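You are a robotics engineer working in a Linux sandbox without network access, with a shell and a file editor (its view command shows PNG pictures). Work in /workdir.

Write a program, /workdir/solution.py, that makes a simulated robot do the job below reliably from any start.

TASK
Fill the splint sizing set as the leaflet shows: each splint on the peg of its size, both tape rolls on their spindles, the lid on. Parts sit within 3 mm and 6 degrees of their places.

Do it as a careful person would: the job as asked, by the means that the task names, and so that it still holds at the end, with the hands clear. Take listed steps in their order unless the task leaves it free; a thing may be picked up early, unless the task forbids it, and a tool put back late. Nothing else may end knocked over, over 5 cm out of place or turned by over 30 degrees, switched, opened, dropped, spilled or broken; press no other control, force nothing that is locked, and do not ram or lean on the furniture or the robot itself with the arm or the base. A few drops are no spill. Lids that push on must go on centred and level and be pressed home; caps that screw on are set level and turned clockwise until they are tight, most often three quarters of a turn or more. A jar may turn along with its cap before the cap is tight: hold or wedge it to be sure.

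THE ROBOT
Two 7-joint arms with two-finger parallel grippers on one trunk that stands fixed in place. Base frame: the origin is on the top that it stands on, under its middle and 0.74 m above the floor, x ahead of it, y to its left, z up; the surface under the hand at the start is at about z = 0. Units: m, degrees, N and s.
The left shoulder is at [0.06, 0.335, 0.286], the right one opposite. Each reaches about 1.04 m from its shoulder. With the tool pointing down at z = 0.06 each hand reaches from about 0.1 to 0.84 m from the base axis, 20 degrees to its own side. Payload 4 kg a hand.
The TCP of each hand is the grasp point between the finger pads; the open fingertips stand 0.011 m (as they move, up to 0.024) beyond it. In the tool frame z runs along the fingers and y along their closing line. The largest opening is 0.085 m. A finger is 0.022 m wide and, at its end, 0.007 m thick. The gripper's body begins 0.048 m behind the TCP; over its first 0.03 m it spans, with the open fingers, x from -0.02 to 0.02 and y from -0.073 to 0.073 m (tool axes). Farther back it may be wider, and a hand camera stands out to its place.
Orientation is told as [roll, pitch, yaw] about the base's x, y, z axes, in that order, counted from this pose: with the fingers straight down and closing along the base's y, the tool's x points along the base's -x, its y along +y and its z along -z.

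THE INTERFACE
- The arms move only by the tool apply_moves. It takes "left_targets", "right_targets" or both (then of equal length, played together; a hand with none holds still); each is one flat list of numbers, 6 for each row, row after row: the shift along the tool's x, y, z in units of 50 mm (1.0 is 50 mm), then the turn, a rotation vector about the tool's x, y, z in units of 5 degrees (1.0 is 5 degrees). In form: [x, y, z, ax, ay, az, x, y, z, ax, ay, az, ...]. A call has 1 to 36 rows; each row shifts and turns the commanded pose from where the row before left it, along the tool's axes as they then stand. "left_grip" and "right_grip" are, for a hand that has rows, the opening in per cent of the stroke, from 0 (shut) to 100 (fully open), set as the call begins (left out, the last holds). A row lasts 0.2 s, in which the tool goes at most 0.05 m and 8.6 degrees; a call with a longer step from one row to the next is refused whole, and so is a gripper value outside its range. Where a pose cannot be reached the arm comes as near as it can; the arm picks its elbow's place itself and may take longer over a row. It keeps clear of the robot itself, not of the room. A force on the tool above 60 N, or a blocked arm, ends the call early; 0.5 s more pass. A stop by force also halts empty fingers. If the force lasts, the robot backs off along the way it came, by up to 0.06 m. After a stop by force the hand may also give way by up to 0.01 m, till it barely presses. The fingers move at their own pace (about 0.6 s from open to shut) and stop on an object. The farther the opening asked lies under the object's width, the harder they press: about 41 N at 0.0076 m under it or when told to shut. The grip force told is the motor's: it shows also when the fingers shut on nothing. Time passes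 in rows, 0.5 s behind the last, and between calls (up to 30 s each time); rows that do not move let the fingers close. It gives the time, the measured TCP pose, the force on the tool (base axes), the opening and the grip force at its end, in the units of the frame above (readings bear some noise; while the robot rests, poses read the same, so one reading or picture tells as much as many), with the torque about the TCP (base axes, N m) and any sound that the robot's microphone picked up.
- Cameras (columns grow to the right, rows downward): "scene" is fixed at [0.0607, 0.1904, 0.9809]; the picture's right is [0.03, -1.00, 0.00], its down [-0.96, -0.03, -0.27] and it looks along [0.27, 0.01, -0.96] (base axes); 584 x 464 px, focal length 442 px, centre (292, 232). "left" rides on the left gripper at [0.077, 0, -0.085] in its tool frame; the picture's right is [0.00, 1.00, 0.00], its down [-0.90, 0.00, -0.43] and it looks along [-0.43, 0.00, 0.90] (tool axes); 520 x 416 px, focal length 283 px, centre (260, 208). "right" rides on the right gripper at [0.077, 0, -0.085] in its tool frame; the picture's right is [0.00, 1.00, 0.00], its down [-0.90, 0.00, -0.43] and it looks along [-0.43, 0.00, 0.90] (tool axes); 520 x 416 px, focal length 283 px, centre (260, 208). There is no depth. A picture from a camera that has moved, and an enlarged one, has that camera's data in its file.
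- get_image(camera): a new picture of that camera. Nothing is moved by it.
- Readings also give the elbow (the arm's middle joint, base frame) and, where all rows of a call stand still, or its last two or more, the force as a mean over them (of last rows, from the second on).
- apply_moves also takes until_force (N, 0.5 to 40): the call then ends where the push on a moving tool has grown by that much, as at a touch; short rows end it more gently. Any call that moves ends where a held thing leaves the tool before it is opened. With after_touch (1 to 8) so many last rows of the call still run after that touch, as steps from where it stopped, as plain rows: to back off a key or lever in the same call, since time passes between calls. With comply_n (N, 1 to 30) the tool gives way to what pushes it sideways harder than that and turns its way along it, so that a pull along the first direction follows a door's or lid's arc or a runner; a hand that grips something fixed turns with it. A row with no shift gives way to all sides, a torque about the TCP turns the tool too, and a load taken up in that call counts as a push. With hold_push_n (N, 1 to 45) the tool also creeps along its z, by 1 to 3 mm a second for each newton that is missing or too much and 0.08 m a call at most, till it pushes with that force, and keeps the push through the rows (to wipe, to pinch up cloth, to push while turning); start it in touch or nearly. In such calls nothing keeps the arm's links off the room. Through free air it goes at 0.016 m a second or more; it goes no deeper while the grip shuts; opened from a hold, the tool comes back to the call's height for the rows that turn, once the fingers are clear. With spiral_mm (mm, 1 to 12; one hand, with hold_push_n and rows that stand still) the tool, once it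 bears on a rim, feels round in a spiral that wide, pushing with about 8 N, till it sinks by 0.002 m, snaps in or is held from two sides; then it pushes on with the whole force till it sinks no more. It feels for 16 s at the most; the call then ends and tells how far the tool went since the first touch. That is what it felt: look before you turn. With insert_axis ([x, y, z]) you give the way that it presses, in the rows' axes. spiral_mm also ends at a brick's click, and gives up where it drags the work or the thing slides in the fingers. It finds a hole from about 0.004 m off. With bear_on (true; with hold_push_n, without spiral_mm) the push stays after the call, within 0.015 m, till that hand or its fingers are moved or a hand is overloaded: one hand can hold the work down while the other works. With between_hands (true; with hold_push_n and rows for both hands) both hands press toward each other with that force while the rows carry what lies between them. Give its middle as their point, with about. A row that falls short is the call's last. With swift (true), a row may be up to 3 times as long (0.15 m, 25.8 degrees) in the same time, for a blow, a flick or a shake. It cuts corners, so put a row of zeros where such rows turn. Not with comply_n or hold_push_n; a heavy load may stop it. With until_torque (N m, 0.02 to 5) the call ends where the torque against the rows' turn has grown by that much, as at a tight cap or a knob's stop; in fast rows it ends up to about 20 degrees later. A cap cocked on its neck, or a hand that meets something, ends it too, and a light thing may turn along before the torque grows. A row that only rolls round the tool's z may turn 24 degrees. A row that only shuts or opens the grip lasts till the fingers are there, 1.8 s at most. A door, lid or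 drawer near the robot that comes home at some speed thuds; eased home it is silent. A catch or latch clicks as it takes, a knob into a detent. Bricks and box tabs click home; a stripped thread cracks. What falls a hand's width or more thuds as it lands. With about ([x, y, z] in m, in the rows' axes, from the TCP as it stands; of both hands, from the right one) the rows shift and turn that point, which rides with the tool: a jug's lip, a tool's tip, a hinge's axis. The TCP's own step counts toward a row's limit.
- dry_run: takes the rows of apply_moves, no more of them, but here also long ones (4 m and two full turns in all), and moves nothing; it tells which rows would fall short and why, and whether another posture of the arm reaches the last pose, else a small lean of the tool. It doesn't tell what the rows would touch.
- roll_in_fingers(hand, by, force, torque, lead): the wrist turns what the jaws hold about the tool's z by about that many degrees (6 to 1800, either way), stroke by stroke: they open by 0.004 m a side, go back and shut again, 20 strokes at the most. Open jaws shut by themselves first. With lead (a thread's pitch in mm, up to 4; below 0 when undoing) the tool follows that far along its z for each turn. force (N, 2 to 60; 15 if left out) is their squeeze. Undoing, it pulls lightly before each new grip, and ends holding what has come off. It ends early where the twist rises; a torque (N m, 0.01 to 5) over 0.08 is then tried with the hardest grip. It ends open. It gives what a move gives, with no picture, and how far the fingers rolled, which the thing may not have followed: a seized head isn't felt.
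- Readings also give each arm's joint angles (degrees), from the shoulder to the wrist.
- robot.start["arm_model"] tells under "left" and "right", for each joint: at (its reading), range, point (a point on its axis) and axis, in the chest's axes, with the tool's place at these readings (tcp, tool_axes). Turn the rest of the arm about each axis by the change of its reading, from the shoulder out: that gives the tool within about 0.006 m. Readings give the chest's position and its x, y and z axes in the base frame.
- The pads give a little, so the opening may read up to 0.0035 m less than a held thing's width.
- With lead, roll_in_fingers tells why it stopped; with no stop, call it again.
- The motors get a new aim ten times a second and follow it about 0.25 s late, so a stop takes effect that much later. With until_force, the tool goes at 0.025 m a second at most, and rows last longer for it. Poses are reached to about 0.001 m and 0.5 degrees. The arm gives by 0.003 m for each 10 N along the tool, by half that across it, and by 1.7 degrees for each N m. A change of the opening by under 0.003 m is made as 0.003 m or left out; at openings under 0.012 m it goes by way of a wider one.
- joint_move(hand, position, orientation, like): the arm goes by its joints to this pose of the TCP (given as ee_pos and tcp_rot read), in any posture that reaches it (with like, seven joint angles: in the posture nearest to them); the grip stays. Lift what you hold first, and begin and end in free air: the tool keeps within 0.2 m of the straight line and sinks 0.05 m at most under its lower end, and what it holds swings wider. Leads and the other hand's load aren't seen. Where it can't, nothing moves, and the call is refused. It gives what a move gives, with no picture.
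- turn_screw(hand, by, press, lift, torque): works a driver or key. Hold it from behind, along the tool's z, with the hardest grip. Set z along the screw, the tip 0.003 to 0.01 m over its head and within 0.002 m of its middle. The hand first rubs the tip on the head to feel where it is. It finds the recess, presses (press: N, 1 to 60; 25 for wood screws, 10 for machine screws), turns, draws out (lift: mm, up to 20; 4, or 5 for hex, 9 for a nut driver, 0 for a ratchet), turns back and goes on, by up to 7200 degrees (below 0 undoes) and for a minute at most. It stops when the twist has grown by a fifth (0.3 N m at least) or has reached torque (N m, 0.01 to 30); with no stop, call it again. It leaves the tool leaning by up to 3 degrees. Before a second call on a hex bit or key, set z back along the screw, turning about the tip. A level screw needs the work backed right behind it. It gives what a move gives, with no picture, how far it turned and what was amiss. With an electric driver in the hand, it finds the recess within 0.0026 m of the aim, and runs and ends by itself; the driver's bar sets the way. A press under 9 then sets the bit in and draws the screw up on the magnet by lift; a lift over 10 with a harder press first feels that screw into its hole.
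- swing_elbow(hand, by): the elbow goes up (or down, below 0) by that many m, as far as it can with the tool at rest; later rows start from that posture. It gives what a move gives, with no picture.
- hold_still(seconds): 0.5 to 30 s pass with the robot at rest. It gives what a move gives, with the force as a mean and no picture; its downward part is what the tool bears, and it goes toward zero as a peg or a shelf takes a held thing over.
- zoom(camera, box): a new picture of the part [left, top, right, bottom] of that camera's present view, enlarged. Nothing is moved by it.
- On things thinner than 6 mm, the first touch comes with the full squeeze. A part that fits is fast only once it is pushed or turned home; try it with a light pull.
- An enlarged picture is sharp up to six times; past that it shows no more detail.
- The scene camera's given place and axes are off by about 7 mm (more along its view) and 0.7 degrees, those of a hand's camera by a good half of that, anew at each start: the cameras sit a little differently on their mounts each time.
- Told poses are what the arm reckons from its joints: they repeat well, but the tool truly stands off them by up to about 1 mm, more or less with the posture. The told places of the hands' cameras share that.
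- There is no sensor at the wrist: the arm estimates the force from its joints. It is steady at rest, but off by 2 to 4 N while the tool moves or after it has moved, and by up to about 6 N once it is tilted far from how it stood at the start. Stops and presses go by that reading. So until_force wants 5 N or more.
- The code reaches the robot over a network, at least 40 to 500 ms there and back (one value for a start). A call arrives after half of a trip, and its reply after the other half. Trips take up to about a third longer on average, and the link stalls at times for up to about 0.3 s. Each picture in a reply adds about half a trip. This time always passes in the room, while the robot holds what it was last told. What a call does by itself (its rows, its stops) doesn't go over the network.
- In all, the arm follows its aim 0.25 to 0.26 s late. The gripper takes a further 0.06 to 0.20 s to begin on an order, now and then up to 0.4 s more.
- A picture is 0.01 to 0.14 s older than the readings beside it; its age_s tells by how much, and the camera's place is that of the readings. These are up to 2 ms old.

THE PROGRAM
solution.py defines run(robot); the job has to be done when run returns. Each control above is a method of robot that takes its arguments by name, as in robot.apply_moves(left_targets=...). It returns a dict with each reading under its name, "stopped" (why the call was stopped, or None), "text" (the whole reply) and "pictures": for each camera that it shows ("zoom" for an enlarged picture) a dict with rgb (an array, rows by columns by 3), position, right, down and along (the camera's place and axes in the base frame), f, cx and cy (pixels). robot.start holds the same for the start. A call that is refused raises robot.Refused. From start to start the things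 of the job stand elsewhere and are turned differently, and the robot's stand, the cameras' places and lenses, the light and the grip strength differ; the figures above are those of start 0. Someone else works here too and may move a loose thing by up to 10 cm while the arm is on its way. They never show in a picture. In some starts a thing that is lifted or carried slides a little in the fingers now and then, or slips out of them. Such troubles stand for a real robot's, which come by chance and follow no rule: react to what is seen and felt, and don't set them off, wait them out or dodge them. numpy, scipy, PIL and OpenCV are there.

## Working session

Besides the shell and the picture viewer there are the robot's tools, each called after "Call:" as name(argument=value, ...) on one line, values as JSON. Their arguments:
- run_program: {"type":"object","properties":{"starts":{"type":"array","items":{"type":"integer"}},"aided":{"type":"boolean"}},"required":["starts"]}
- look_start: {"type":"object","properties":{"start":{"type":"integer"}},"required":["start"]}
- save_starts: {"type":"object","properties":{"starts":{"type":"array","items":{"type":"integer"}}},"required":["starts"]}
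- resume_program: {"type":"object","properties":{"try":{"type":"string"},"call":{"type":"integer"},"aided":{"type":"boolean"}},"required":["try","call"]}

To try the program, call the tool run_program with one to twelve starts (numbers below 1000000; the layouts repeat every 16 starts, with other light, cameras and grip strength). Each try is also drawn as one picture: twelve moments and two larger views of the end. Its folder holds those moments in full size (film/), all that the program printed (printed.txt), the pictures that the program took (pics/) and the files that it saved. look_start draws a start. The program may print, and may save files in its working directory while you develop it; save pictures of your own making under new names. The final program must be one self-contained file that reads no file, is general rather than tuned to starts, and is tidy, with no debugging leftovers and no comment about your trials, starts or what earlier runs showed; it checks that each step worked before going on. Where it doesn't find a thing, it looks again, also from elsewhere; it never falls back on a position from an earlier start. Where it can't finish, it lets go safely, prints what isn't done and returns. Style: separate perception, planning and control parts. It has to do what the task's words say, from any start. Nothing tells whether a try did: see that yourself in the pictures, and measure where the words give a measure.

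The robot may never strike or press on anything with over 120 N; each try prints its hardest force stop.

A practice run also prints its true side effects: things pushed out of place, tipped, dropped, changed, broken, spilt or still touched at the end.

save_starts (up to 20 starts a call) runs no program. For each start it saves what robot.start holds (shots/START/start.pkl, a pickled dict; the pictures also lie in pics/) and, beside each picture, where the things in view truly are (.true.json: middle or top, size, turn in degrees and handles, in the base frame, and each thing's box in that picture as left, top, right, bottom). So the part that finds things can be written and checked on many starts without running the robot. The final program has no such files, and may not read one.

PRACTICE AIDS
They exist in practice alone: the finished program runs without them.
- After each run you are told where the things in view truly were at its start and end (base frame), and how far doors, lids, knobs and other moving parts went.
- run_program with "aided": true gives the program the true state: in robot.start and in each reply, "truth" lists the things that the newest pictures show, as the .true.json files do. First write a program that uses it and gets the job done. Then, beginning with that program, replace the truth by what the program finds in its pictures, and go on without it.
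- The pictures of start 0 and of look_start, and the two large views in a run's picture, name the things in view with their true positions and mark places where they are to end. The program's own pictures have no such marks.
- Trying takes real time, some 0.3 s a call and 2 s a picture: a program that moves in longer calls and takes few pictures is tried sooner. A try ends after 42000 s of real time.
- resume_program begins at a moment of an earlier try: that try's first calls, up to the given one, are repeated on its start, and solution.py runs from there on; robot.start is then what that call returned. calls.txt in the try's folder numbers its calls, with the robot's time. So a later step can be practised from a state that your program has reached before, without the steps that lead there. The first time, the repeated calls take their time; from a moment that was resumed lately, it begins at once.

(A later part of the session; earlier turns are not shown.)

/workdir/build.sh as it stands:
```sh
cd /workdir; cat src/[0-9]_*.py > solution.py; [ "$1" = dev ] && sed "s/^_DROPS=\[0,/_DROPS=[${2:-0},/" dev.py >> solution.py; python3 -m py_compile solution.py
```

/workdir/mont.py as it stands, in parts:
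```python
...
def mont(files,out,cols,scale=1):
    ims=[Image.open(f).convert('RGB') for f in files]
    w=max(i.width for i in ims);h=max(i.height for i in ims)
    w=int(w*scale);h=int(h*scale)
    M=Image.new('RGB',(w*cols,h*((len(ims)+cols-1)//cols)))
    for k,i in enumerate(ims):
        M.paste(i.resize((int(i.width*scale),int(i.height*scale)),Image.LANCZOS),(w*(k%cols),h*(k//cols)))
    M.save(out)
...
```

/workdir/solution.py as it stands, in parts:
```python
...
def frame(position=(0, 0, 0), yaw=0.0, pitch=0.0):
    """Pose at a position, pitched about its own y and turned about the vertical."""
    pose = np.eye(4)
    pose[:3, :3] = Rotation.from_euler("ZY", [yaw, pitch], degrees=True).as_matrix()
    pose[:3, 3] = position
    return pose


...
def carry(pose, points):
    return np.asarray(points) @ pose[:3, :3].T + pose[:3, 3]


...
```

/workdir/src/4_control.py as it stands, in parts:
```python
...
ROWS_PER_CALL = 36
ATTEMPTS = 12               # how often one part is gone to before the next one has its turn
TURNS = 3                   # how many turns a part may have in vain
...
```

```bash
cd /workdir; sed -i 's/^ATTEMPTS = 12               #/ATTEMPTS = 20               #/' src/4_control.py; sed -n 325,396p src/4_control.py; rm -rf src_v7; cp -r src src_v7; sh build.sh; wc -l solution.py; awk 'length>120' solution.py | wc -l; grep -n -i -E "truth|debug|open\(|pickle|imwrite|start [0-9]|trial|TODO" solution.py; python3 -m pyflakes solution.py 2>&1 | head
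```

```text
        if supports[0] < 0.4:
            world.stand_moved = True
            raise Setback("the stand is not where it was")

    def locate(self, part):
        """Measures a part from close by, and searches for it if it is not where it was."""
        if part.pose is not None:
            with suppress(Hidden):
                if part.doubtful:
                    part.doubtful = False
                    self.examine(part)
                if self.inspect(part, patience=2):
                    return
        last, rejected = part.pose, []
        try:
            for views in self.search_views(last):
                for pose in self.guesses(views, part, last):
                    if all(apart(pose, other) > 0.02 for other in rejected):
                        part.pose = pose
                        with suppress(Setback):
                            if self.inspect(part) or (self.examine(part) and self.inspect(part)):
                                last = part.pose
                                return
                        rejected.append(pose)
                part.pose = None
        finally:
            part.pose = last
        raise Lost(f"the {part.name} cannot be found")

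    def guesses(self, views, part, last):
        """Where a lost part may be: standing somewhere, on its seat, or wherever its colour shows."""
        world = self.world
        poses = [match.pose for match in standing(views, part, world)[:2]]
        if last is not None and apart(last, world.seat_of(part)) < 0.04:
            poses.append(world.seat_of(part))
        centre = (world.stand if last is None else last)[:3, 3]
        points = [patch.point for view in views for patch in stray_patches(view, part, world, part.centre[2])]
        points.sort(key=lambda point: np.linalg.norm(point - centre))
        return poses + [frame(point * (1, 1, 0)) for point in points[:2] if np.linalg.norm(point - centre) < 0.6]

    def search_views(self, last):
        """Yields fresh sets of views, first of where a part was last, then of the table round it."""
        yield self.recent[-1:]
        centre = (self.world.stand if last is None else last)[:3, 3] * (1, 1, 0)
        targets = [centre]
        for spot in sorted(self.world.bare, key=lambda spot: np.linalg.norm(spot - centre)):
            if len(targets) < 7 and all(np.linalg.norm(spot - other) > 0.28 for other in targets):
                targets.append(spot)
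        for target in targets:
            with suppress(Setback):
                for view in itertools.islice(self.overview(target), 3 if target is centre else 2):
                    yield [view]
            yield [self.robot.look()]

    def inspect(self, part, patience=1):
        """Looks at a part from close by, from more sides while its spin is in doubt. False if it is not there."""
        world, arm = self.world, self.robot.active
        seen_from, total, hits, misses = [], np.zeros(360), 0, 0
        while hits + misses < 5 and misses < hits + patience:
            try:
                if (hits, misses) == (1, 0) and world.on_stand(part):
                    arm = self.face(part, behind(part.pose))
                elif seen_from or not self.faces(arm, part):
                    arm = self.face(part, seen_from)
            except Setback:
                if hits:
                    break
                raise
            before, view = part.pose, self.measure(arm, part)
            seen_from.append(bearing(self.recent[-1], part.middle))
            if view is None:
                misses += 1
2388 solution.py
0
python3.13: No module named pyflakes
```

Call:
run_program(starts=[112])

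```text
start 112: the program ran to its end; ended at 674 s after 512 calls; force stops 0; side effects: none; picture: runs/030_start112/film.png
truly, at the start (base frame, m): sizing stand middle [0.371, 0.224, 0.025], turned -139.0 degrees; white mallet splint middle [0.537, 0.343, 0.02], turned 27.0 degrees; yellow mallet splint middle [0.176, 0.17, 0.021], turned -171.0 degrees; orange mallet splint middle [0.296, -0.019, 0.022], turned -175.0 degrees; red mallet splint middle [0.552, 0.254, 0.023], turned 103.0 degrees; purple mallet splint middle [0.212, 0.108, 0.024], turned 89.0 degrees; green mallet splint middle [0.496, 0.448, 0.026], turned -7.0 degrees; black mallet splint middle [0.273, 0.336, 0.027], turned -164.0 degrees; strapping tape roll middle [0.573, 0.48, 0.013], turned 120.0 degrees; strapping tape roll middle [0.166, 0.053, 0.013], turned 64.0 degrees; sizing set lid middle [0.46, 0.09, 0.047], turned -134.0 degrees; sizing set leaflet middle [0.593, -0.038, 0.133], turned -137.0 degrees
truly, at the end (base frame, m): sizing stand middle [0.371, 0.224, 0.025], turned -139.0 degrees; white mallet splint middle [0.429, 0.312, 0.042], turned -139.0 degrees; yellow mallet splint middle [0.395, 0.282, 0.043], turned -139.0 degrees; orange mallet splint middle [0.36, 0.251, 0.044], turned -139.0 degrees; red mallet splint middle [0.326, 0.221, 0.045], turned -141.0 degrees; purple mallet splint middle [0.467, 0.269, 0.046], turned -139.0 degrees; blue mallet splint middle [0.433, 0.239, 0.047], turned -138.0 degrees; green mallet splint middle [0.399, 0.208, 0.048], turned -139.0 degrees; black mallet splint middle [0.364, 0.178, 0.049], turned -137.0 degrees; strapping tape roll middle [0.321, 0.14, 0.035], turned 95.0 degrees; strapping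 tape roll middle [0.282, 0.184, 0.035], turned 93.0 degrees; sizing set lid middle [0.371, 0.223, 0.061], turned -139.0 degrees; sizing set leaflet middle [0.593, -0.038, 0.133], turned -137.0 degrees; set sleeves carton middle [0.237, -0.414, 0.06], turned -133.0 degrees
orange splint (size 3): the fingers met something at the orange splint (size 3)
orange splint (size 3): the fingers met something at the orange splint (size 3)
The set is filled and closed.
```

View /workdir/runs/030_start112/film.png

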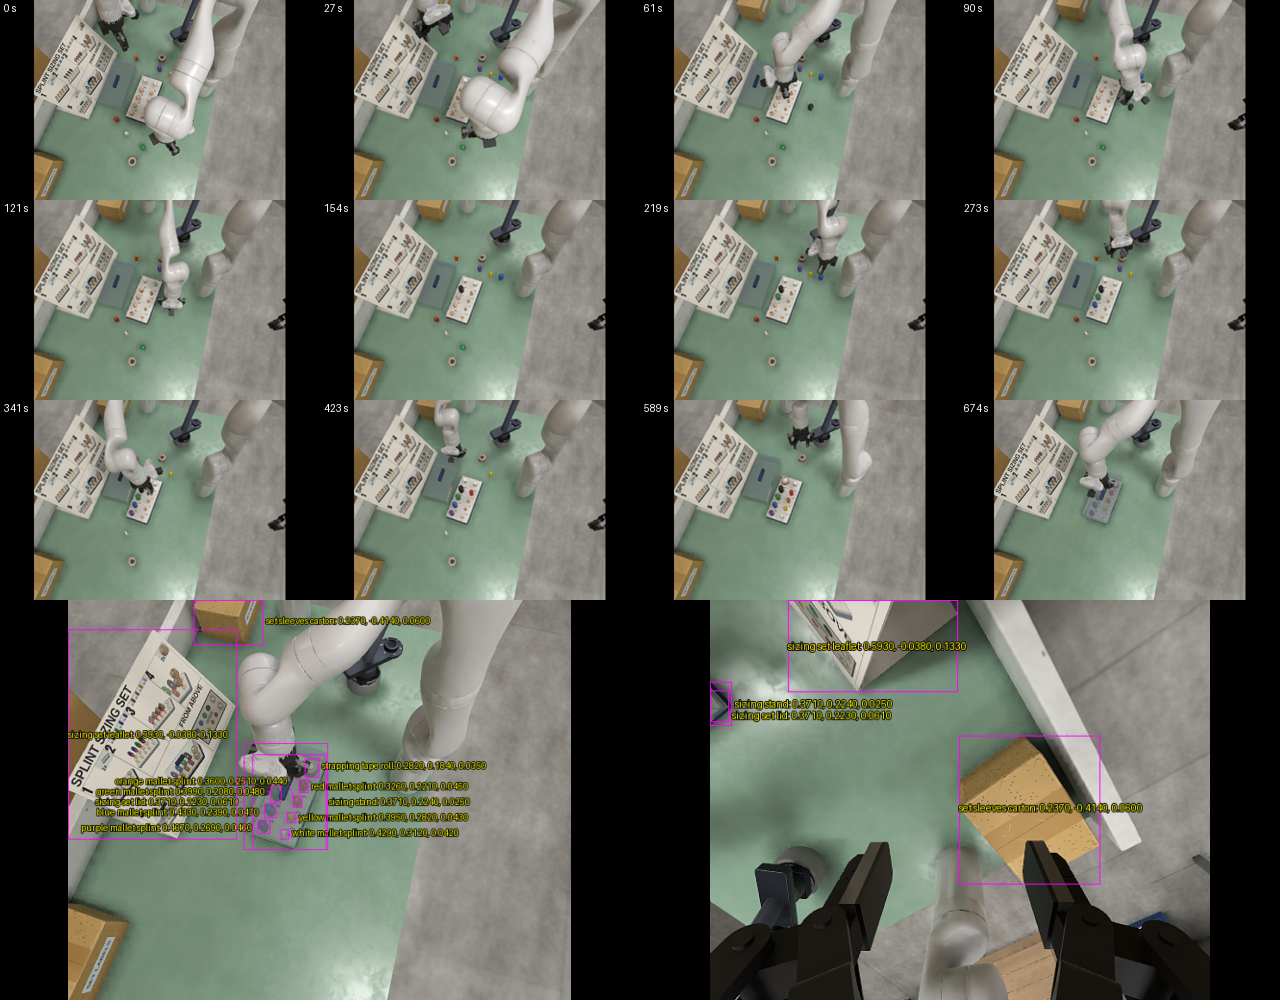

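```bash
cd /workdir; ls runs/030_start112 | head -20; head -c 1500 runs/030_start112/calls.txt; echo; grep -n -i -E "until_force|stopp" runs/030_start112/calls.txt | cut -c1-220 | head -50
```

```text
calls.txt
film
film.png
pics
printed.txt
solution.py
1 1.3 s apply_moves
2 2.8 s apply_moves
3 4.1 s hold_still
4 4.4 s get_image
5 7.9 s apply_moves
6 9.1 s hold_still
7 9.4 s get_image
8 12.9 s apply_moves
9 14.1 s hold_still
10 14.4 s get_image
11 17.9 s apply_moves
12 19.1 s hold_still
13 19.4 s get_image
14 20.7 s apply_moves
15 21.9 s apply_moves
16 23.1 s hold_still
17 23.4 s get_image
18 26.9 s apply_moves
19 28.2 s hold_still
20 28.4 s get_image
21 31.9 s apply_moves
22 33.2 s hold_still
23 33.5 s get_image
24 37.0 s apply_moves
25 38.2 s hold_still
26 38.5 s get_image
27 38.9 s get_image
28 42.4 s dry_run
29 45.8 s apply_moves
30 49.4 s joint_move
31 49.7 s dry_run
32 52.5 s apply_moves
33 52.8 s dry_run
34 54.5 s apply_moves
35 55.8 s hold_still
36 56.0 s get_image
37 56.9 s dry_run
38 61.0 s apply_moves
39 62.3 s hold_still
40 62.6 s get_image
41 63.5 s dry_run
42 67.7 s apply_moves
43 70.2 s joint_move
44 71.5 s hold_still
45 71.8 s get_image
46 72.7 s dry_run
47 74.4 s apply_moves
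48 75.7 s hold_still
49 76.0 s get_image
50 76.5 s zoom
51 77.1 s dry_run
52 80.9 s apply_moves
53 84.6 s joint_move
54 84.8 s dry_run
55 90.2 s apply_moves
56 90.5 s dry_run
57 92.2 s apply_moves
58 93.5 s hold_still
59 93.7 s get_image
60 94.7 s dry_run
61 98.8 s apply_moves
62 100.1 s hold_still
63 100.3 s get_image
64 101.3 s dry_run
65 103.8 s apply_moves
66 105.1 s hold_still
67 105.3 s get_image
68 106.3 s dry_run
69 108.6 s apply_moves
70 109.9 s hold_still
71 110.1 s get_image
72 110.7 s zoom
73 111.2 s dry_run
74 112.6 s apply_
```

```bash
cd /workdir; awk '$2>335 && $2<470' runs/030_start112/calls.txt | awk '{printf "%s:%s:%s  ", $1,$2,$4}'; echo; ls runs/030_start112/pics | grep png | sed -n 1,400p | tr '\n' ' ' | cut -c1-4000; cat mont.py | head -30
```

```text
236:335.4:apply_moves  237:336.6:apply_moves  238:336.9:dry_run  239:340.9:apply_moves  240:344.0:joint_move  241:345.2:hold_still  242:345.5:get_image  243:346.0:zoom  244:347.2:apply_moves  245:348.5:apply_moves  246:351.9:apply_moves  247:353.0:apply_moves  248:354.8:apply_moves  249:356.1:hold_still  250:356.3:get_image  251:356.9:zoom  252:357.4:dry_run  253:360.1:apply_moves  254:361.4:hold_still  255:361.6:get_image  256:362.1:zoom  257:362.8:dry_run  258:365.3:apply_moves  259:366.6:hold_still  260:366.8:get_image  261:367.3:zoom  262:367.7:dry_run  263:368.7:apply_moves  264:370.5:apply_moves  265:371.6:apply_moves  266:371.9:dry_run  267:373.5:apply_moves  268:374.7:hold_still  269:375.0:get_image  270:375.5:zoom  271:375.9:dry_run  272:380.1:apply_moves  273:383.2:joint_move  274:384.5:hold_still  275:384.7:get_image  276:385.2:zoom  277:387.0:hold_still  278:387.2:get_image  279:387.7:zoom  280:388.5:dry_run  281:390.6:apply_moves  282:391.9:hold_still  283:392.1:get_image  284:392.6:zoom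  285:393.1:dry_run  286:394.1:apply_moves  287:396.0:apply_moves  288:397.4:apply_moves  289:397.7:dry_run  290:399.1:apply_moves  291:400.3:hold_still  292:400.6:get_image  293:401.1:zoom  294:401.5:dry_run  295:405.6:apply_moves  296:406.9:hold_still  297:407.2:get_image  298:407.6:zoom  299:409.4:hold_still  300:409.7:get_image  301:410.2:zoom  302:410.8:dry_run  303:412.8:apply_moves  304:414.0:hold_still  305:414.3:get_image  306:414.8:zoom  307:415.2:dry_run  308:416.2:apply_moves  309:421.4:apply_moves  310:422.7:apply_moves  311:424.0:hold_still  312:424.2:get_image  313:424.6:zoom  314:426.6:apply_moves  315:427.8:apply_moves  316:428.1:dry_run  317:430.9:apply_moves  318:432.1:hold_still  319:432.4:get_image  320:432.9:zoom  321:434.0:apply_moves  322:435.4:apply_moves  323:438.8:apply_moves  324:440.1:apply_moves  325:441.9:apply_moves  326:443.2:hold_still  327:443.4:get_image  328:443.9:zoom  329:444.4:dry_run  330:446.6:apply_moves  331:449.0:joint_move  332:450.2:hold_still  333:450.5:get_image  334:451.0:zoom  335:451.8:dry_run  336:453.6:apply_moves  337:454.8:hold_still  338:455.1:get_image  339:455.6:zoom  340:456.0:dry_run  341:457.0:apply_moves  342:462.1:apply_moves  343:463.3:apply_moves  344:464.6:hold_still  345:464.8:get_image  346:465.2:zoom  347:467.1:apply_moves  348:468.3:apply_moves  349:468.6:dry_run  
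000_left.png 000_right.png 000_scene.png 004_left.png 008_left.png 012_left.png 016_left.png 020_right.png 024_right.png 028_right.png 032_right.png 033_scene.png 044_left.png 049_left.png 055_left.png 060_left.png 061_zoom.png 072_right.png 077_right.png 082_right.png 086_right.png 087_zoom.png 092_right.png 093_zoom.png 100_right.png 101_zoom.png 108_right.png 109_zoom.png 118_right.png 119_zoom.png 123_right.png 124_zoom.png 132_left.png 134_zoom.png 141_left.png 142_zoom.png 150_left.png 151_zoom.png 159_left.png 160_zoom.png 164_left.png 165_zoom.png 176_right.png 177_zoom.png 183_right.png 185_zoom.png 191_right.png 192_zoom.png 200_right.png 201_zoom.png 208_right.png 209_zoom.png 214_right.png 215_zoom.png 220_right.png 221_zoom.png 226_right.png 227_zoom.png 234_right.png 235_zoom.png 241_right.png 242_zoom.png 250_right.png 251_zoom.png 255_right.png 256_zoom.png 261_right.png 262_zoom.png 268_right.png 269_zoom.png 277_right.png 278_zoom.png 285_right.png 286_zoom.png 291_right.png 292_zoom.png 296_right.png 297_zoom.png 305_right.png 306_zoom.png 312_right.png 313_zoom.png 315_right.png 316_zoom.png 320_right.png 321_zoom.png 330_right.png 331_zoom.png 335_right.png 336_zoom.png 338_right.png 339_zoom.png 343_right.png 344_zoom.png 351_right.png 352_zoom.png 358_right.png 359_zoom.png 366_right.png 367_zoom.png 373_right.png 374_zoom.png 378_right.png 379_zoom.png 385_right.png 386_zoom.png 393_right.png 394_zoom.png 401_right.png 402_zoom.png 406_right.png 407_zoom.png 414_left.png 415_zoom.png 421_left.png 422_zoom.png 429_left.png 430_zoom.png 438_left.png 439_zoom.png 443_left.png 444_zoom.png 448_left.png 449_zoom.png 453_left.png 454_zoom.png 461_left.png 462_zoom.png 468_left.png 469_zoom.png 476_left.png 477_zoom.png 481_left.png 482_zoom.png 487_left.png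 488_zoom.png 494_left.png 495_zoom.png 501_left.png 502_zoom.png 509_left.png 510_zoom.png 515_left.png 516_zoom.png 521_left.png 522_zoom.png 523_zoom.png 524_zoom.png 525_zoom.png 526_zoom.png 527_zoom.png 528_zoom.png 529_zoom.png 530_zoom.png 531_zoom.png 535_left.png 536_zoom.png 542_left.png 543_zoom.png 550_left.png 551_zoom.png 558_left.png 559_zoom.png 
import sys
from PIL import Image
def mont(files,out,cols,scale=1):
    ims=[Image.open(f).convert('RGB') for f in files]
    w=max(i.width for i in ims);h=max(i.height for i in ims)
    w=int(w*scale);h=int(h*scale)
    M=Image.new('RGB',(w*cols,h*((len(ims)+cols-1)//cols)))
    for k,i in enumerate(ims):
        M.paste(i.resize((int(i.width*scale),int(i.height*scale)),Image.LANCZOS),(w*(k%cols),h*(k//cols)))
    M.save(out)
if __name__=='__main__':
    mont(sys.argv[4:],sys.argv[1],int(sys.argv[2]),float(sys.argv[3]))
```

```bash
cd /workdir; python3 - <<'E'
import glob,os,json
calls=[l.split() for l in open('runs/030_start112/calls.txt')]
pc=[c for c in calls if c[3] in('get_image','zoom')]
pics=sorted(p for p in glob.glob('runs/030_start112/pics/*.png') if not os.path.basename(p).startswith('000'))
print(len(pc),len(pics))
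sel=[]
for c,p in zip(pc,pics):
    if 250<=int(c[0])<=314:
        print(c[0],c[1],os.path.basename(p)); sel.append(p)
from mont import mont
mont(sel,'m.png',6,0.5)
E
```

```text
160 160
250 356.3 285_right.png
251 356.9 286_zoom.png
255 361.6 291_right.png
256 362.1 292_zoom.png
260 366.8 296_right.png
261 367.3 297_zoom.png
269 375.0 305_right.png
270 375.5 306_zoom.png
275 384.7 312_right.png
276 385.2 313_zoom.png
278 387.2 315_right.png
279 387.7 316_zoom.png
283 392.1 320_right.png
284 392.6 321_zoom.png
292 400.6 330_right.png
293 401.1 331_zoom.png
297 407.2 335_right.png
298 407.6 336_zoom.png
300 409.7 338_right.png
301 410.2 339_zoom.png
305 414.3 343_right.png
306 414.8 344_zoom.png
312 424.2 351_right.png
313 424.6 352_zoom.png
```

View /workdir/m.png

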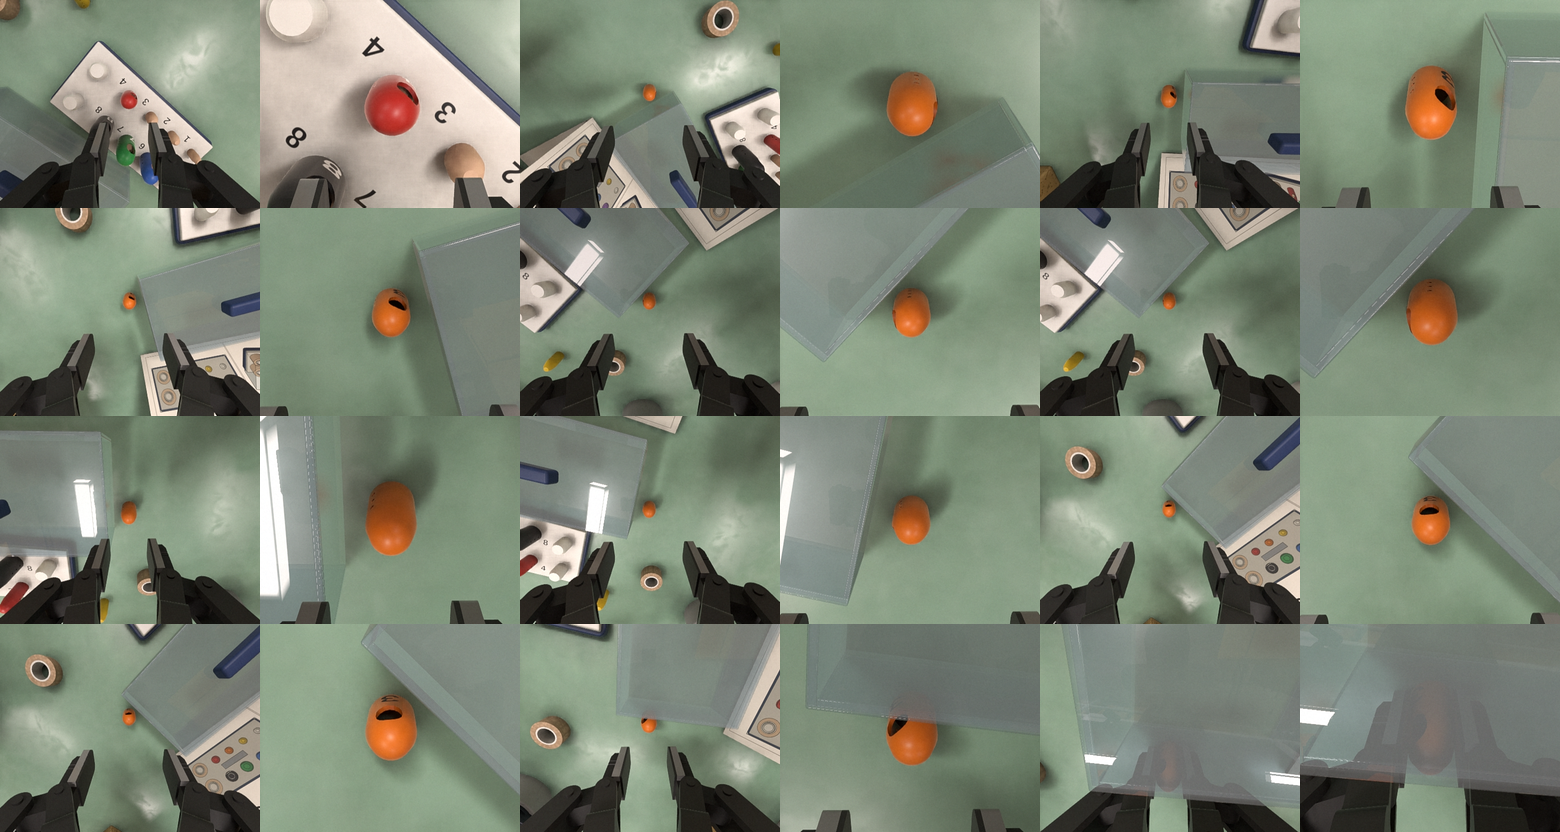

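```bash
cd /workdir; cat runs/030_start112/pics/296_right.json; python3 - <<'E'
import json,numpy as np,cv2,glob
import solution as S
from mont import mont
out=[]
for n in ['024_right','028_right','032_right','192_zoom','191_right','250_right','291_right','296_right','312_right','330_right','343_right','393_right']:
    j=json.load(open(f'runs/030_start112/pics/{n}.json'))
    im=cv2.imread(f'runs/030_start112/pics/{n}.png')
    def pr(P):
        d=np.asarray(P)-j['position']; z=d@j['along']
        return np.stack([j['cx']+j['f']*(d@j['right'])/z,j['cy']+j['f']*(d@j['down'])/z],-1),z
    T=S.frame((0.46,0.09,0),-134)
    for h in (0,0.071):
        c=S.carry(T,[(-.128,-.064,h),(.128,-.064,h),(.128,.064,h),(-.128,.064,h)])
        p,z=pr(c)
        if (z>0.02).all(): cv2.polylines(im,[p.astype(np.int32)],True,(0,255,255),1)
    p,z=pr([(0.296,-0.019,0.022)])
    if z[0]>0: cv2.circle(im,tuple(p[0].astype(int)),4,(255,0,255),1)
    cv2.putText(im,n,(5,15),0,0.5,(255,255,255))
    cv2.imwrite(f'/tmp/o_{n}.png',im); out.append(f'/tmp/o_{n}.png')
mont(out,'m.png',4,0.75)
E
```

```text
{"position": [0.239, 0.0332, 0.2078], "right": [0.675, 0.7378, -0.0014], "down": [0.666, -0.6085, 0.4314], "along": [0.3175, -0.2922, -0.9021], "f": 283.0, "cx": 260.0, "cy": 208.0, "age_s": 0.04}
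```

View /workdir/m.png

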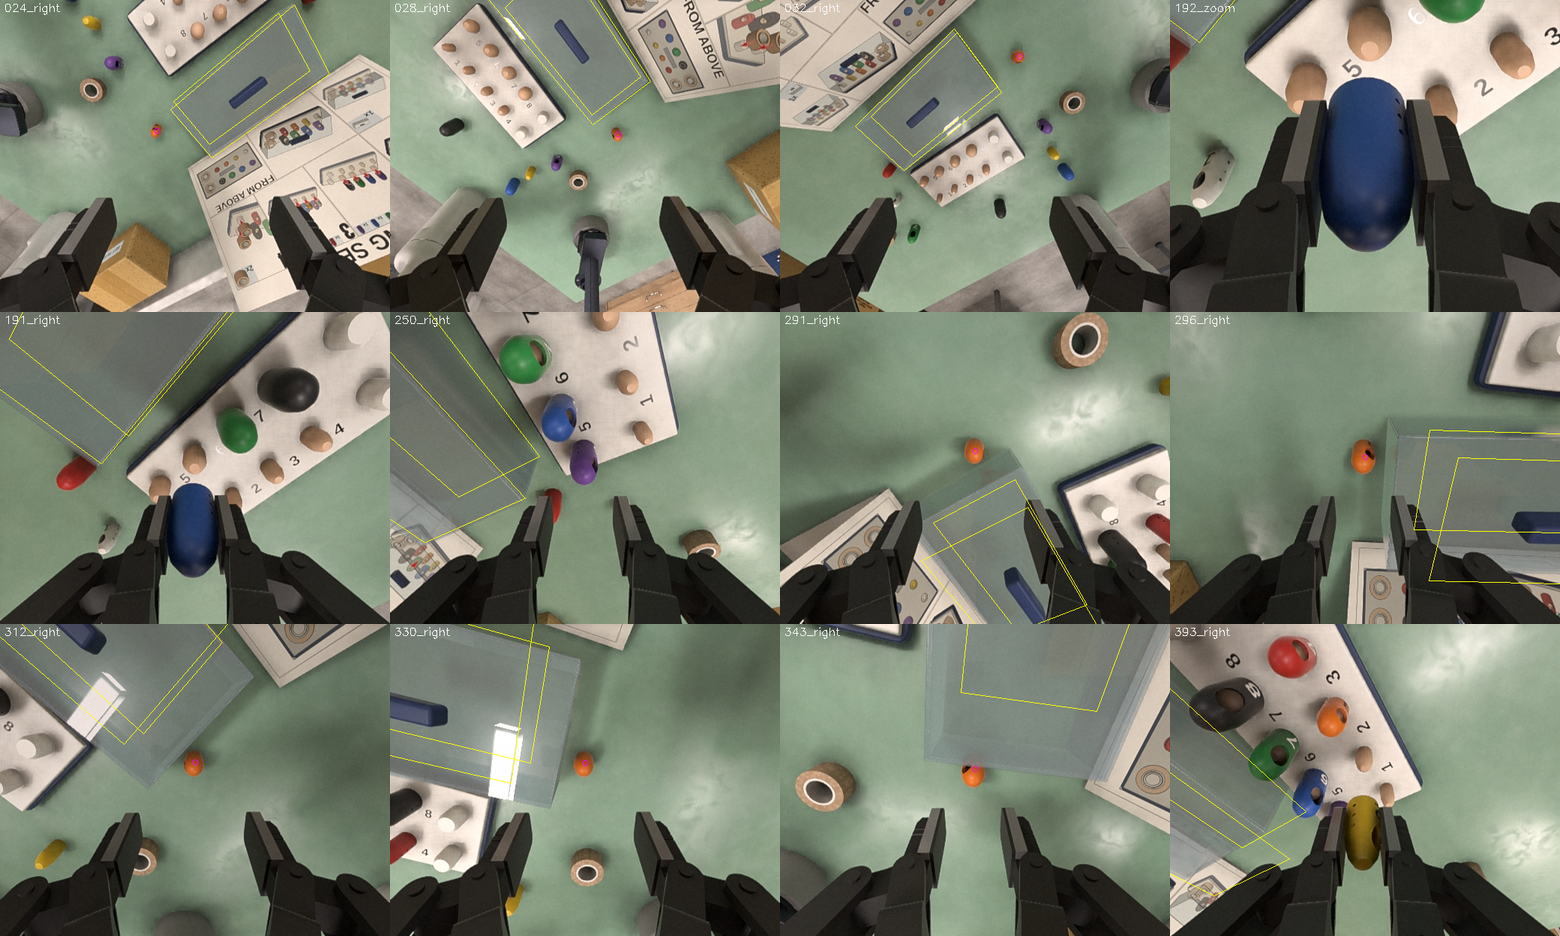

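```bash
cd /workdir; python3 - <<'E'
import json,numpy as np,cv2,glob,os
import solution as S
from mont import mont
out=[]
for n in ['226_right','234_right','241_right','250_right','255_right','261_right','268_right','277_right','285_right']:
    j=json.load(open(f'runs/030_start112/pics/{n}.json'))
    im=cv2.imread(f'runs/030_start112/pics/{n}.png')
    def pr(P):
        d=np.asarray(P)-j['position']; z=d@j['along']
        return np.stack([j['cx']+j['f']*(d@j['right'])/z,j['cy']+j['f']*(d@j['down'])/z],-1),z
    T=S.frame((0.46,0.09,0),-134)
    for h in (0,0.071):
        c=S.carry(T,[(-.128,-.064,h),(.128,-.064,h),(.128,.064,h),(-.128,.064,h)])
        c=np.concatenate([np.linspace(a,b,40) for a,b in zip(c,np.roll(c,-1,0))])
        p,z=pr(c)
        for q,zz in zip(p,z):
            if zz>0.01 and np.abs(q).max()<5000: cv2.circle(im,tuple(q.astype(int)),1,(0,255,255),-1)
    cv2.putText(im,n+str(j['position']),(5,15),0,0.5,(255,255,255))
    cv2.imwrite(f'/tmp/o_{n}.png',im); out.append(f'/tmp/o_{n}.png')
mont(out,'m.png',3,1)
E
grep -n "def track_parts" -A45 src/2_perception.py
```

```text
606:def track_parts(view, world, skip=None):
607-    """Brings the places of the parts that stand on the table up to date from one picture."""
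608-    for part in world.parts:
609-        if part is skip or part.seated or (part.pose is not None and not part.on_table):
610-            continue
611-        for match in standing([view], part, world):
612-            moved = np.inf if part.pose is None else apart(match.pose, part.pose)
613-            close = np.linalg.norm(match.middle - view.eye) < 0.45
614-            if close and (moved < 0.025 or match.score > 0.6 and not 0.15 < moved < np.inf):
615-                part.pose = match.pose
616-                break
617-
618-
619-# ---- measuring a part from close by ---------------------------------------------------------
620-
621-def fit_resting(view, part, world):
622-    """Refines where a splint or roll rests, at the height and tilt that it has, unless it is on its head."""
623-    turn = (0.01, 0.01, 10 if 25 < tilt_of(part.pose) < 155 else 0.01)
624-    others = world.solids(without=[part, world.lid])
625-
626-    def fit_from(guess):
627-        fit = fit_outline([view], part.shape, guess, (0.01, 0.01, 0.1 * MM), turn, 2 * MM, others,
628-                          search=6 * MM, slack=SOFT_EDGE)
629-        fit.pose[2, 3] = guess[2, 3]
630-        return fit
631-
632-    fit = fit_from(part.pose)
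633-    if part.kind == "splint" and part.on_table and fit.support < 0.85:
634-        on_head = fit_from(part.turned_over(part.pose))
635-        if on_head.support > max(0.8, fit.support + 0.15):
636-            return on_head
637-    return fit
638-
639-
640-def fit_on_post(view, part, world):
641-    """How a splint or roll sits on its post; a small rise is put down to the camera."""
642-    others = world.part_solids(without=[part, world.lid])
643-    guess = frame(world.seat_of(part)[:3, 3], part.yaw)
644-    facing = frame(yaw=bearing(view, guess[:3, 3]))[:3, :3]
645-    fit = fit_outline([view], part.shape, guess, (0.01 * MM, 2 * MM, 0.01), 0.01, 2.5 * MM, others, facing,
646-                      slack=SOFT_EDGE)
647-    if fit.pose[2, 3] < guess[2, 3] + SEAT_RISE:
648-        fit.pose[2, 3] = guess[2, 3]
649-    return fit
650-
651-
```

View /workdir/m.png

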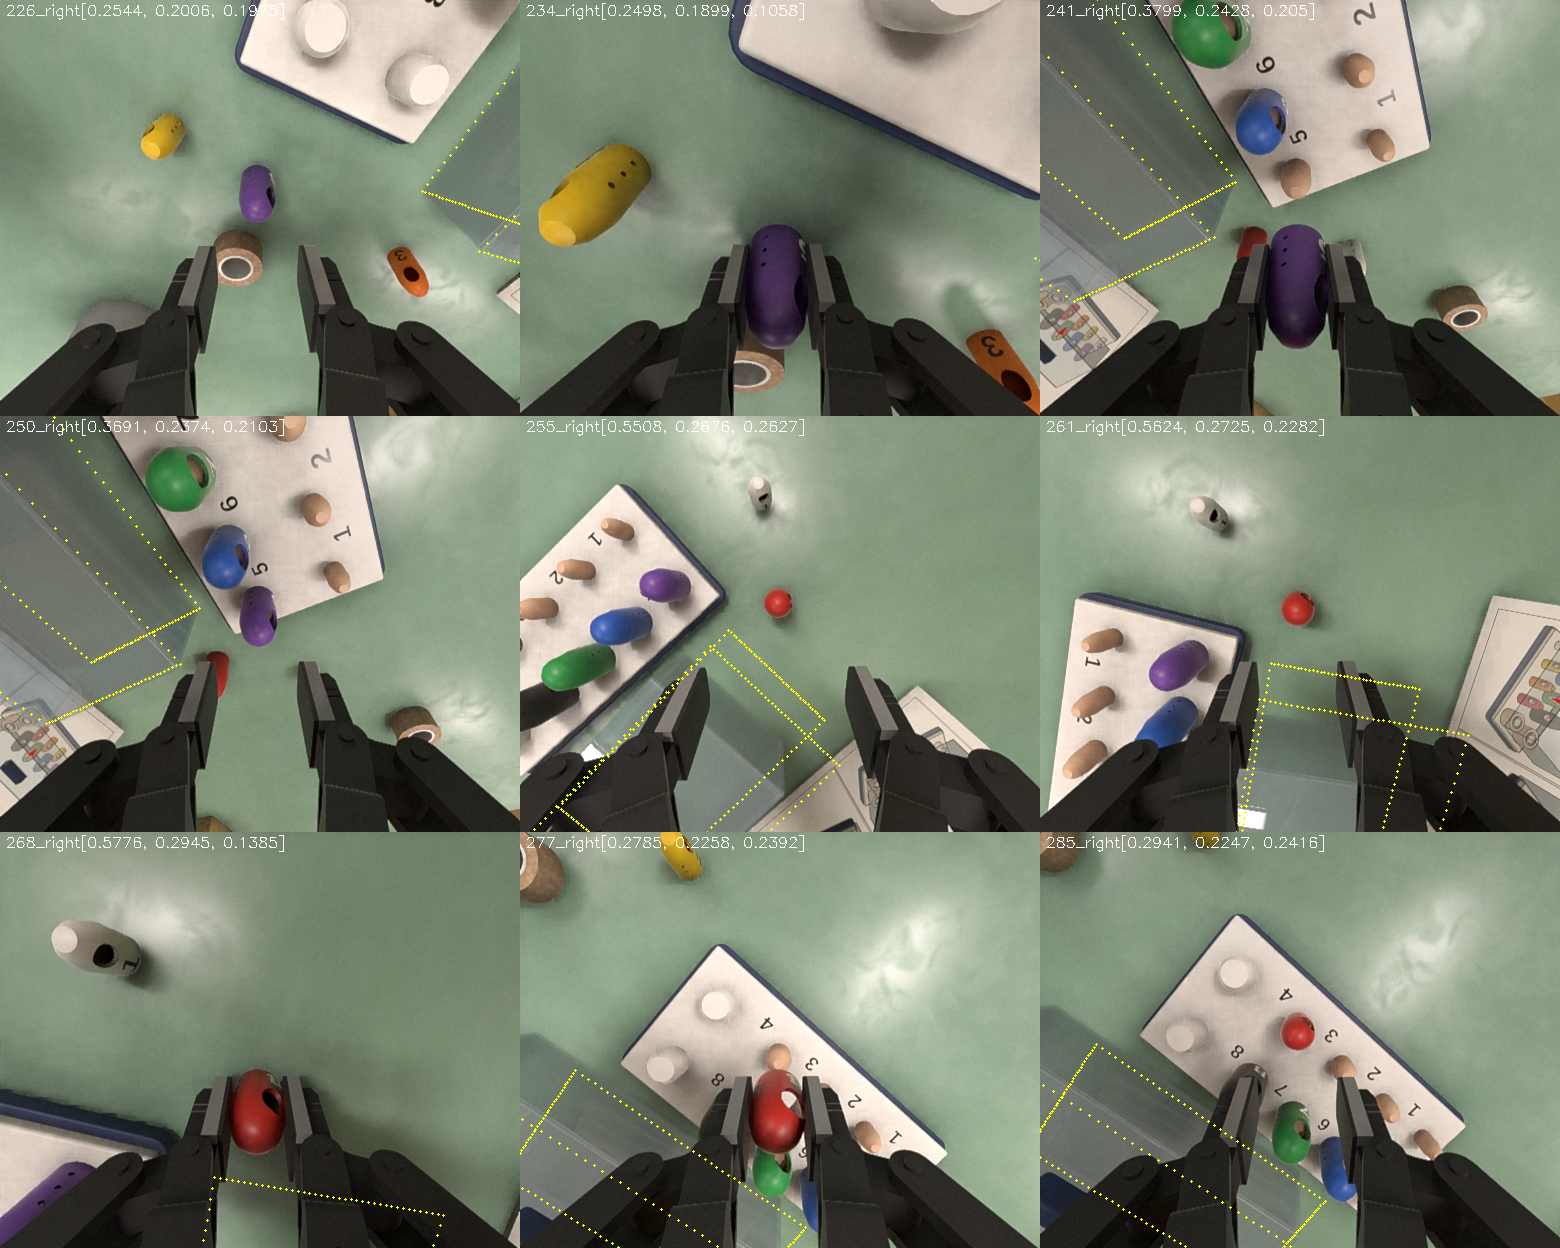

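```bash
cd /workdir; sed -n '/^class Planner/,$p' src/3_planning.py
```

```text
class Planner:
    """Chooses viewpoints, grasps and paths for one arm at a time, while the other is parked."""

    def __init__(self, world):
        self.world = world
        self.parking = {}
        self.refused = []

    def obstacles(self, side, without=(), other_arm=None, tight=False):
        if other_arm is None:
            other, tool = other_side(side), self.parking[other_side(side)]
            other_arm = arm_solids(other, tool, Posture(other, tool).elbow[0], STROKE)
        return Obstacles(self.world, side, other_arm, without, tight)

    def allowed(self, side, tool):
        """False near a pose that the arm has failed to reach."""
        return not any(refused == side and apart(tool, pose) < 0.06 and step_sizes(np.array([tool, pose]))[1] < 14
                       for refused, pose in self.refused)

    def choose_parking(self):
        """For each arm a folded pose that it can swing to, as far as may be from the work."""
        work = np.array([pose[:2, 3] for pose in [self.world.stand] + [part.pose for part in self.world.parts]
                         if pose is not None] + [(0, 0)])
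        swings = np.arange(-100, 101, 10)
        for side, shoulder in SHOULDERS.items():
            tools = [folded(side, swing) for swing in swings]
            gaps = Obstacles(self.world, side, []).gaps(tools, body_points(STROKE))
            stretches, _ = ndimage.label(gaps > min(15 * MM, gaps.max() - 5 * MM))
            inward = np.argmin(np.abs(swings + 50 * np.sign(shoulder[1])) + 1000 * (stretches == 0))
            distances = np.array([np.linalg.norm(work - tool[:2, 3], axis=1).min() for tool in tools])
            merits = np.minimum(distances, 0.35) - np.abs(swings) / 5000 + (stretches == stretches[inward])
            self.parking[side] = tools[np.argmax(merits)]

    def route(self, obstacles, start, goal, roll, points):
        """The lowest clear path between two poses, if need be with the arm folded on the way; or None."""
        at_start, at_goal = obstacles.gaps([start, goal], points)
        if at_goal < -15 * MM:
            return None
        need = min(8 * MM, at_start - MM, at_goal - MM)
        first, last = (folded(obstacles.side, swing) for swing in Posture(obstacles.side, [start, goal]).angles[:, 0])
        for stops in ([goal], [last, goal], [first, goal], [first, last, goal]):
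            legs = [self.leg(obstacles, a, b, roll if a is start else None, points, need)
                    for a, b in zip([start] + stops, stops)]
            if all(legs):
                return sum(legs, [])
        return None

    @staticmethod
    def leg(obstacles, start, goal, roll, points, need):
        side = obstacles.side
        reach = min(3, Posture(side, [start, goal]).reach.min() - 1)
        for height, bulge in itertools.product((CRUISE, 0.15, 0.22, 0.3, 0.38), (0, 0.08, -0.08)):
            tools = arc(side, start, goal, roll, points, height, bulge)
            if Posture(side, tools).reach.min() >= reach and all(
                    obstacles.gaps(tools[k::4], points).min() >= need for k in range(min(4, len(tools)))):
                return tools
        return None

    @staticmethod
    def untwist(obstacles, tool, angles, points):
        """A pose at or above a tool's, and its elbow-up posture, that the joints can turn to in the clear."""
        need = min(5 * MM, obstacles.gaps(tool, points)[0] - 2 * MM)
        for rise in (0, 0.05, 0.12):
            goal = shifted(tool, UP * rise)
            posture = Posture(obstacles.side, goal)
            swept = tools_at(obstacles.side, np.linspace(angles, posture.angles[0], 12))
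            swept[:, :3, 3] += np.linspace((tool - swept[0])[:3, 3], (goal - swept[-1])[:3, 3], 12)
            if (posture.spare[0] > 0 and abs(posture.angles[0, 6] - angles[6]) < 120
                    and obstacles.gaps(swept, points).min() >= need):
                return goal, posture.angles[0]
        return None

    def viewpoints(self, target, distance, starts, active, seen_from=(), subject=None):
        """Yields (side, tool) that show a target, the handiest first, from other sides than `seen_from`."""
        options = []
        grid = list(itertools.product(range(0, 360, 15), (6, 18, 30, -6, -18, -30), (0, 0.06, 0.13)))
        tools = np.array([aimed(target, distance + farther, yaw, lean) for yaw, lean, farther in grid])
        sights = carry_each(tools, CAMERA_IN_TOOL) - target
        costs = np.array([abs(lean - 8) * (0.15 if lean > 0 else 0.35) + 45 * farther for _, lean, farther in grid])
        for earlier in seen_from:
            angle = np.abs(wrap(np.degrees(np.arctan2(sights[:, 1], sights[:, 0])) - earlier))
            costs += 0.4 * np.maximum(0, 110 - angle)
        for side, start in starts.items():
            posture = Posture(side, tools)
            total = costs + effort(side, start, tools) + CHANGE_OF_HANDS * (side != active)
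            total += 0.5 * np.maximum(0, np.abs(posture.angles[:, 0]) - 85)
            options += [(total[k], side, k) for k in np.flatnonzero(posture.spare >= SPARE)]
        obstacles = {side: self.obstacles(side) for side in starts}
        blockers = self.obstacles(active, [subject])
        points = body_points(STROKE)
        for _, side, k in sorted(options):
            if (lowest(tools[k], points) >= CRUISE and self.allowed(side, tools[k])
                    and obstacles[side].gaps(tools[k], points)[0] > 8 * MM
                    and (subject is None or not blockers.hide(target + sights[k], target))):
                yield side, tools[k]

    def transfer(self, part, starts, active, aside=False):
        """Takes a part to its seat if one grasp will do, else to a free spot from where one may."""
        if part.upright and not aside:
            spins = {"splint": [0], "roll": range(0, 360, 6), "lid": [0, 180]}[part.kind]
            goals = [(self.world.seat_of(part, spin), spin) for spin in spins]
            grasps = Grasps(self, part, grasps_across(part, LEANS[:7]), part.width)
            if direct := grasps.best_transfer(goals, starts, active):
                return direct
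        spots = self.free_spots(part)
        attitudes = [False] if part.upright or part.kind == "lid" else [False, True]
        for grasps in (grasps for grasps in self.ways_to_take(part) if grasps.feasible):
            for lying, spot in itertools.product(attitudes, spots):
                yaws = [yaw for yaw in range(0, 360, 20) if not lying or self.can_stand_up(part, spot, yaw)]
                goals = [(pose, None) for pose in rests(part, spot, lying, yaws)]
                if relay := grasps.best_transfer(goals, starts, active):
                    return relay
        return None

    def ways_to_take(self, part):
        """Yields sets of grasps, the surest first."""
        kinds = (grasps_across, part.width), (grasps_endwise, part.height)
        for grasps, width in kinds:
            yield Grasps(self, part, grasps(part, LEANS), width)
        for grasps, width in kinds:
            yield Grasps(self, part, off_centre(part, grasps(part, LEANS[:9])), width, tight=True)

    def neighbours(self, part):
        """The parts that are close enough to be in the fingers' way, loose ones and the nearest first."""
        gaps = {other: other.shape[0].at(other.pose).distance(part.middle[None], 0.1)[0]
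                for other in self.world.parts if other is not part and other.pose is not None}
        return sorted((other for other in gaps if gaps[other] < 0.06), key=lambda other: (other.seated, gaps[other]))

    def can_stand_up(self, part, spot, yaw):
        """Whether an arm could take a part that lay like this in the way that stands it up."""
        pose, points = rests(part, spot, True, [yaw])[0], body_points(part.width + PLAY)
        return any(self.obstacles(side, [part]).access(lying_grasp(part, pose, flipped, 46), points) > 3 * MM
                   for side in SIDES for flipped in (False, True))

    def set_down(self, side, start, part, hold):
        """A pose on the table where a hand can leave the part that it holds, or None."""
        obstacles, points = self.obstacles(side, [part]), body_points(part.width_in(hold) + PLAY)
        for lying, spot in itertools.product([False] + [True] * (part.kind != "lid"), self.free_spots(part, 20)):
            goals = np.array(rests(part, spot, lying))
            tools = goals @ inverse(hold)
            for k in np.argsort(effort(side, start, tools)):
                if sets_down_well(tools[k]) and self.allowed(side, tools[k]) and obstacles.access(tools[k], points) > 0:
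                    return goals[k]
        return None

    def free_spots(self, part, count=6):
        """Bare places on the table, well within reach of an arm that also reaches the part's seat."""
        world = self.world
        spots, seat = world.bare, world.seat_of(part)[:3, 3]
        solids = world.solids([part]) + [BEHIND_LEAFLET.at(world.leaflet)]
        edges = ConvexHull(spots[:, :2]).equations
        rooms = [solid.distance(spots + 0.012 * UP, 0.3) for solid in solids]
        rooms += [0.06 - (spots[:, :2] @ edges[:, :2].T + edges[:, 2]).max(1), spots[:, 0] - 0.05]
        rooms += [BASE_SHAPE.at(world.stand).distance(spots, 0.3) - 0.11] * world.stand_moved
        room = np.min(rooms, axis=0) - (0.14 if part.kind == "lid" else 0.03)
        awkward = np.min([np.abs(np.linalg.norm(spots[:, :2] - shoulder[:2], axis=1) - 0.45)
                          + 2 * max(0, abs(np.linalg.norm(seat[:2] - shoulder[:2]) - 0.48) - 0.2)
                          for shoulder in SHOULDERS.values()], axis=0)
        distance = np.linalg.norm(spots - part.middle, axis=1)
        costs = np.maximum(awkward, 0.08) + 3 * np.maximum(0, 0.09 - room) + 0.2 * distance + (distance < 0.05)
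        chosen = []
        for k in np.argsort(costs):
            if len(chosen) < count and room[k] > 0.02 and all(np.linalg.norm(spots[k] - c) > 0.1 for c in chosen):
                chosen.append(spots[k])
        return chosen
```

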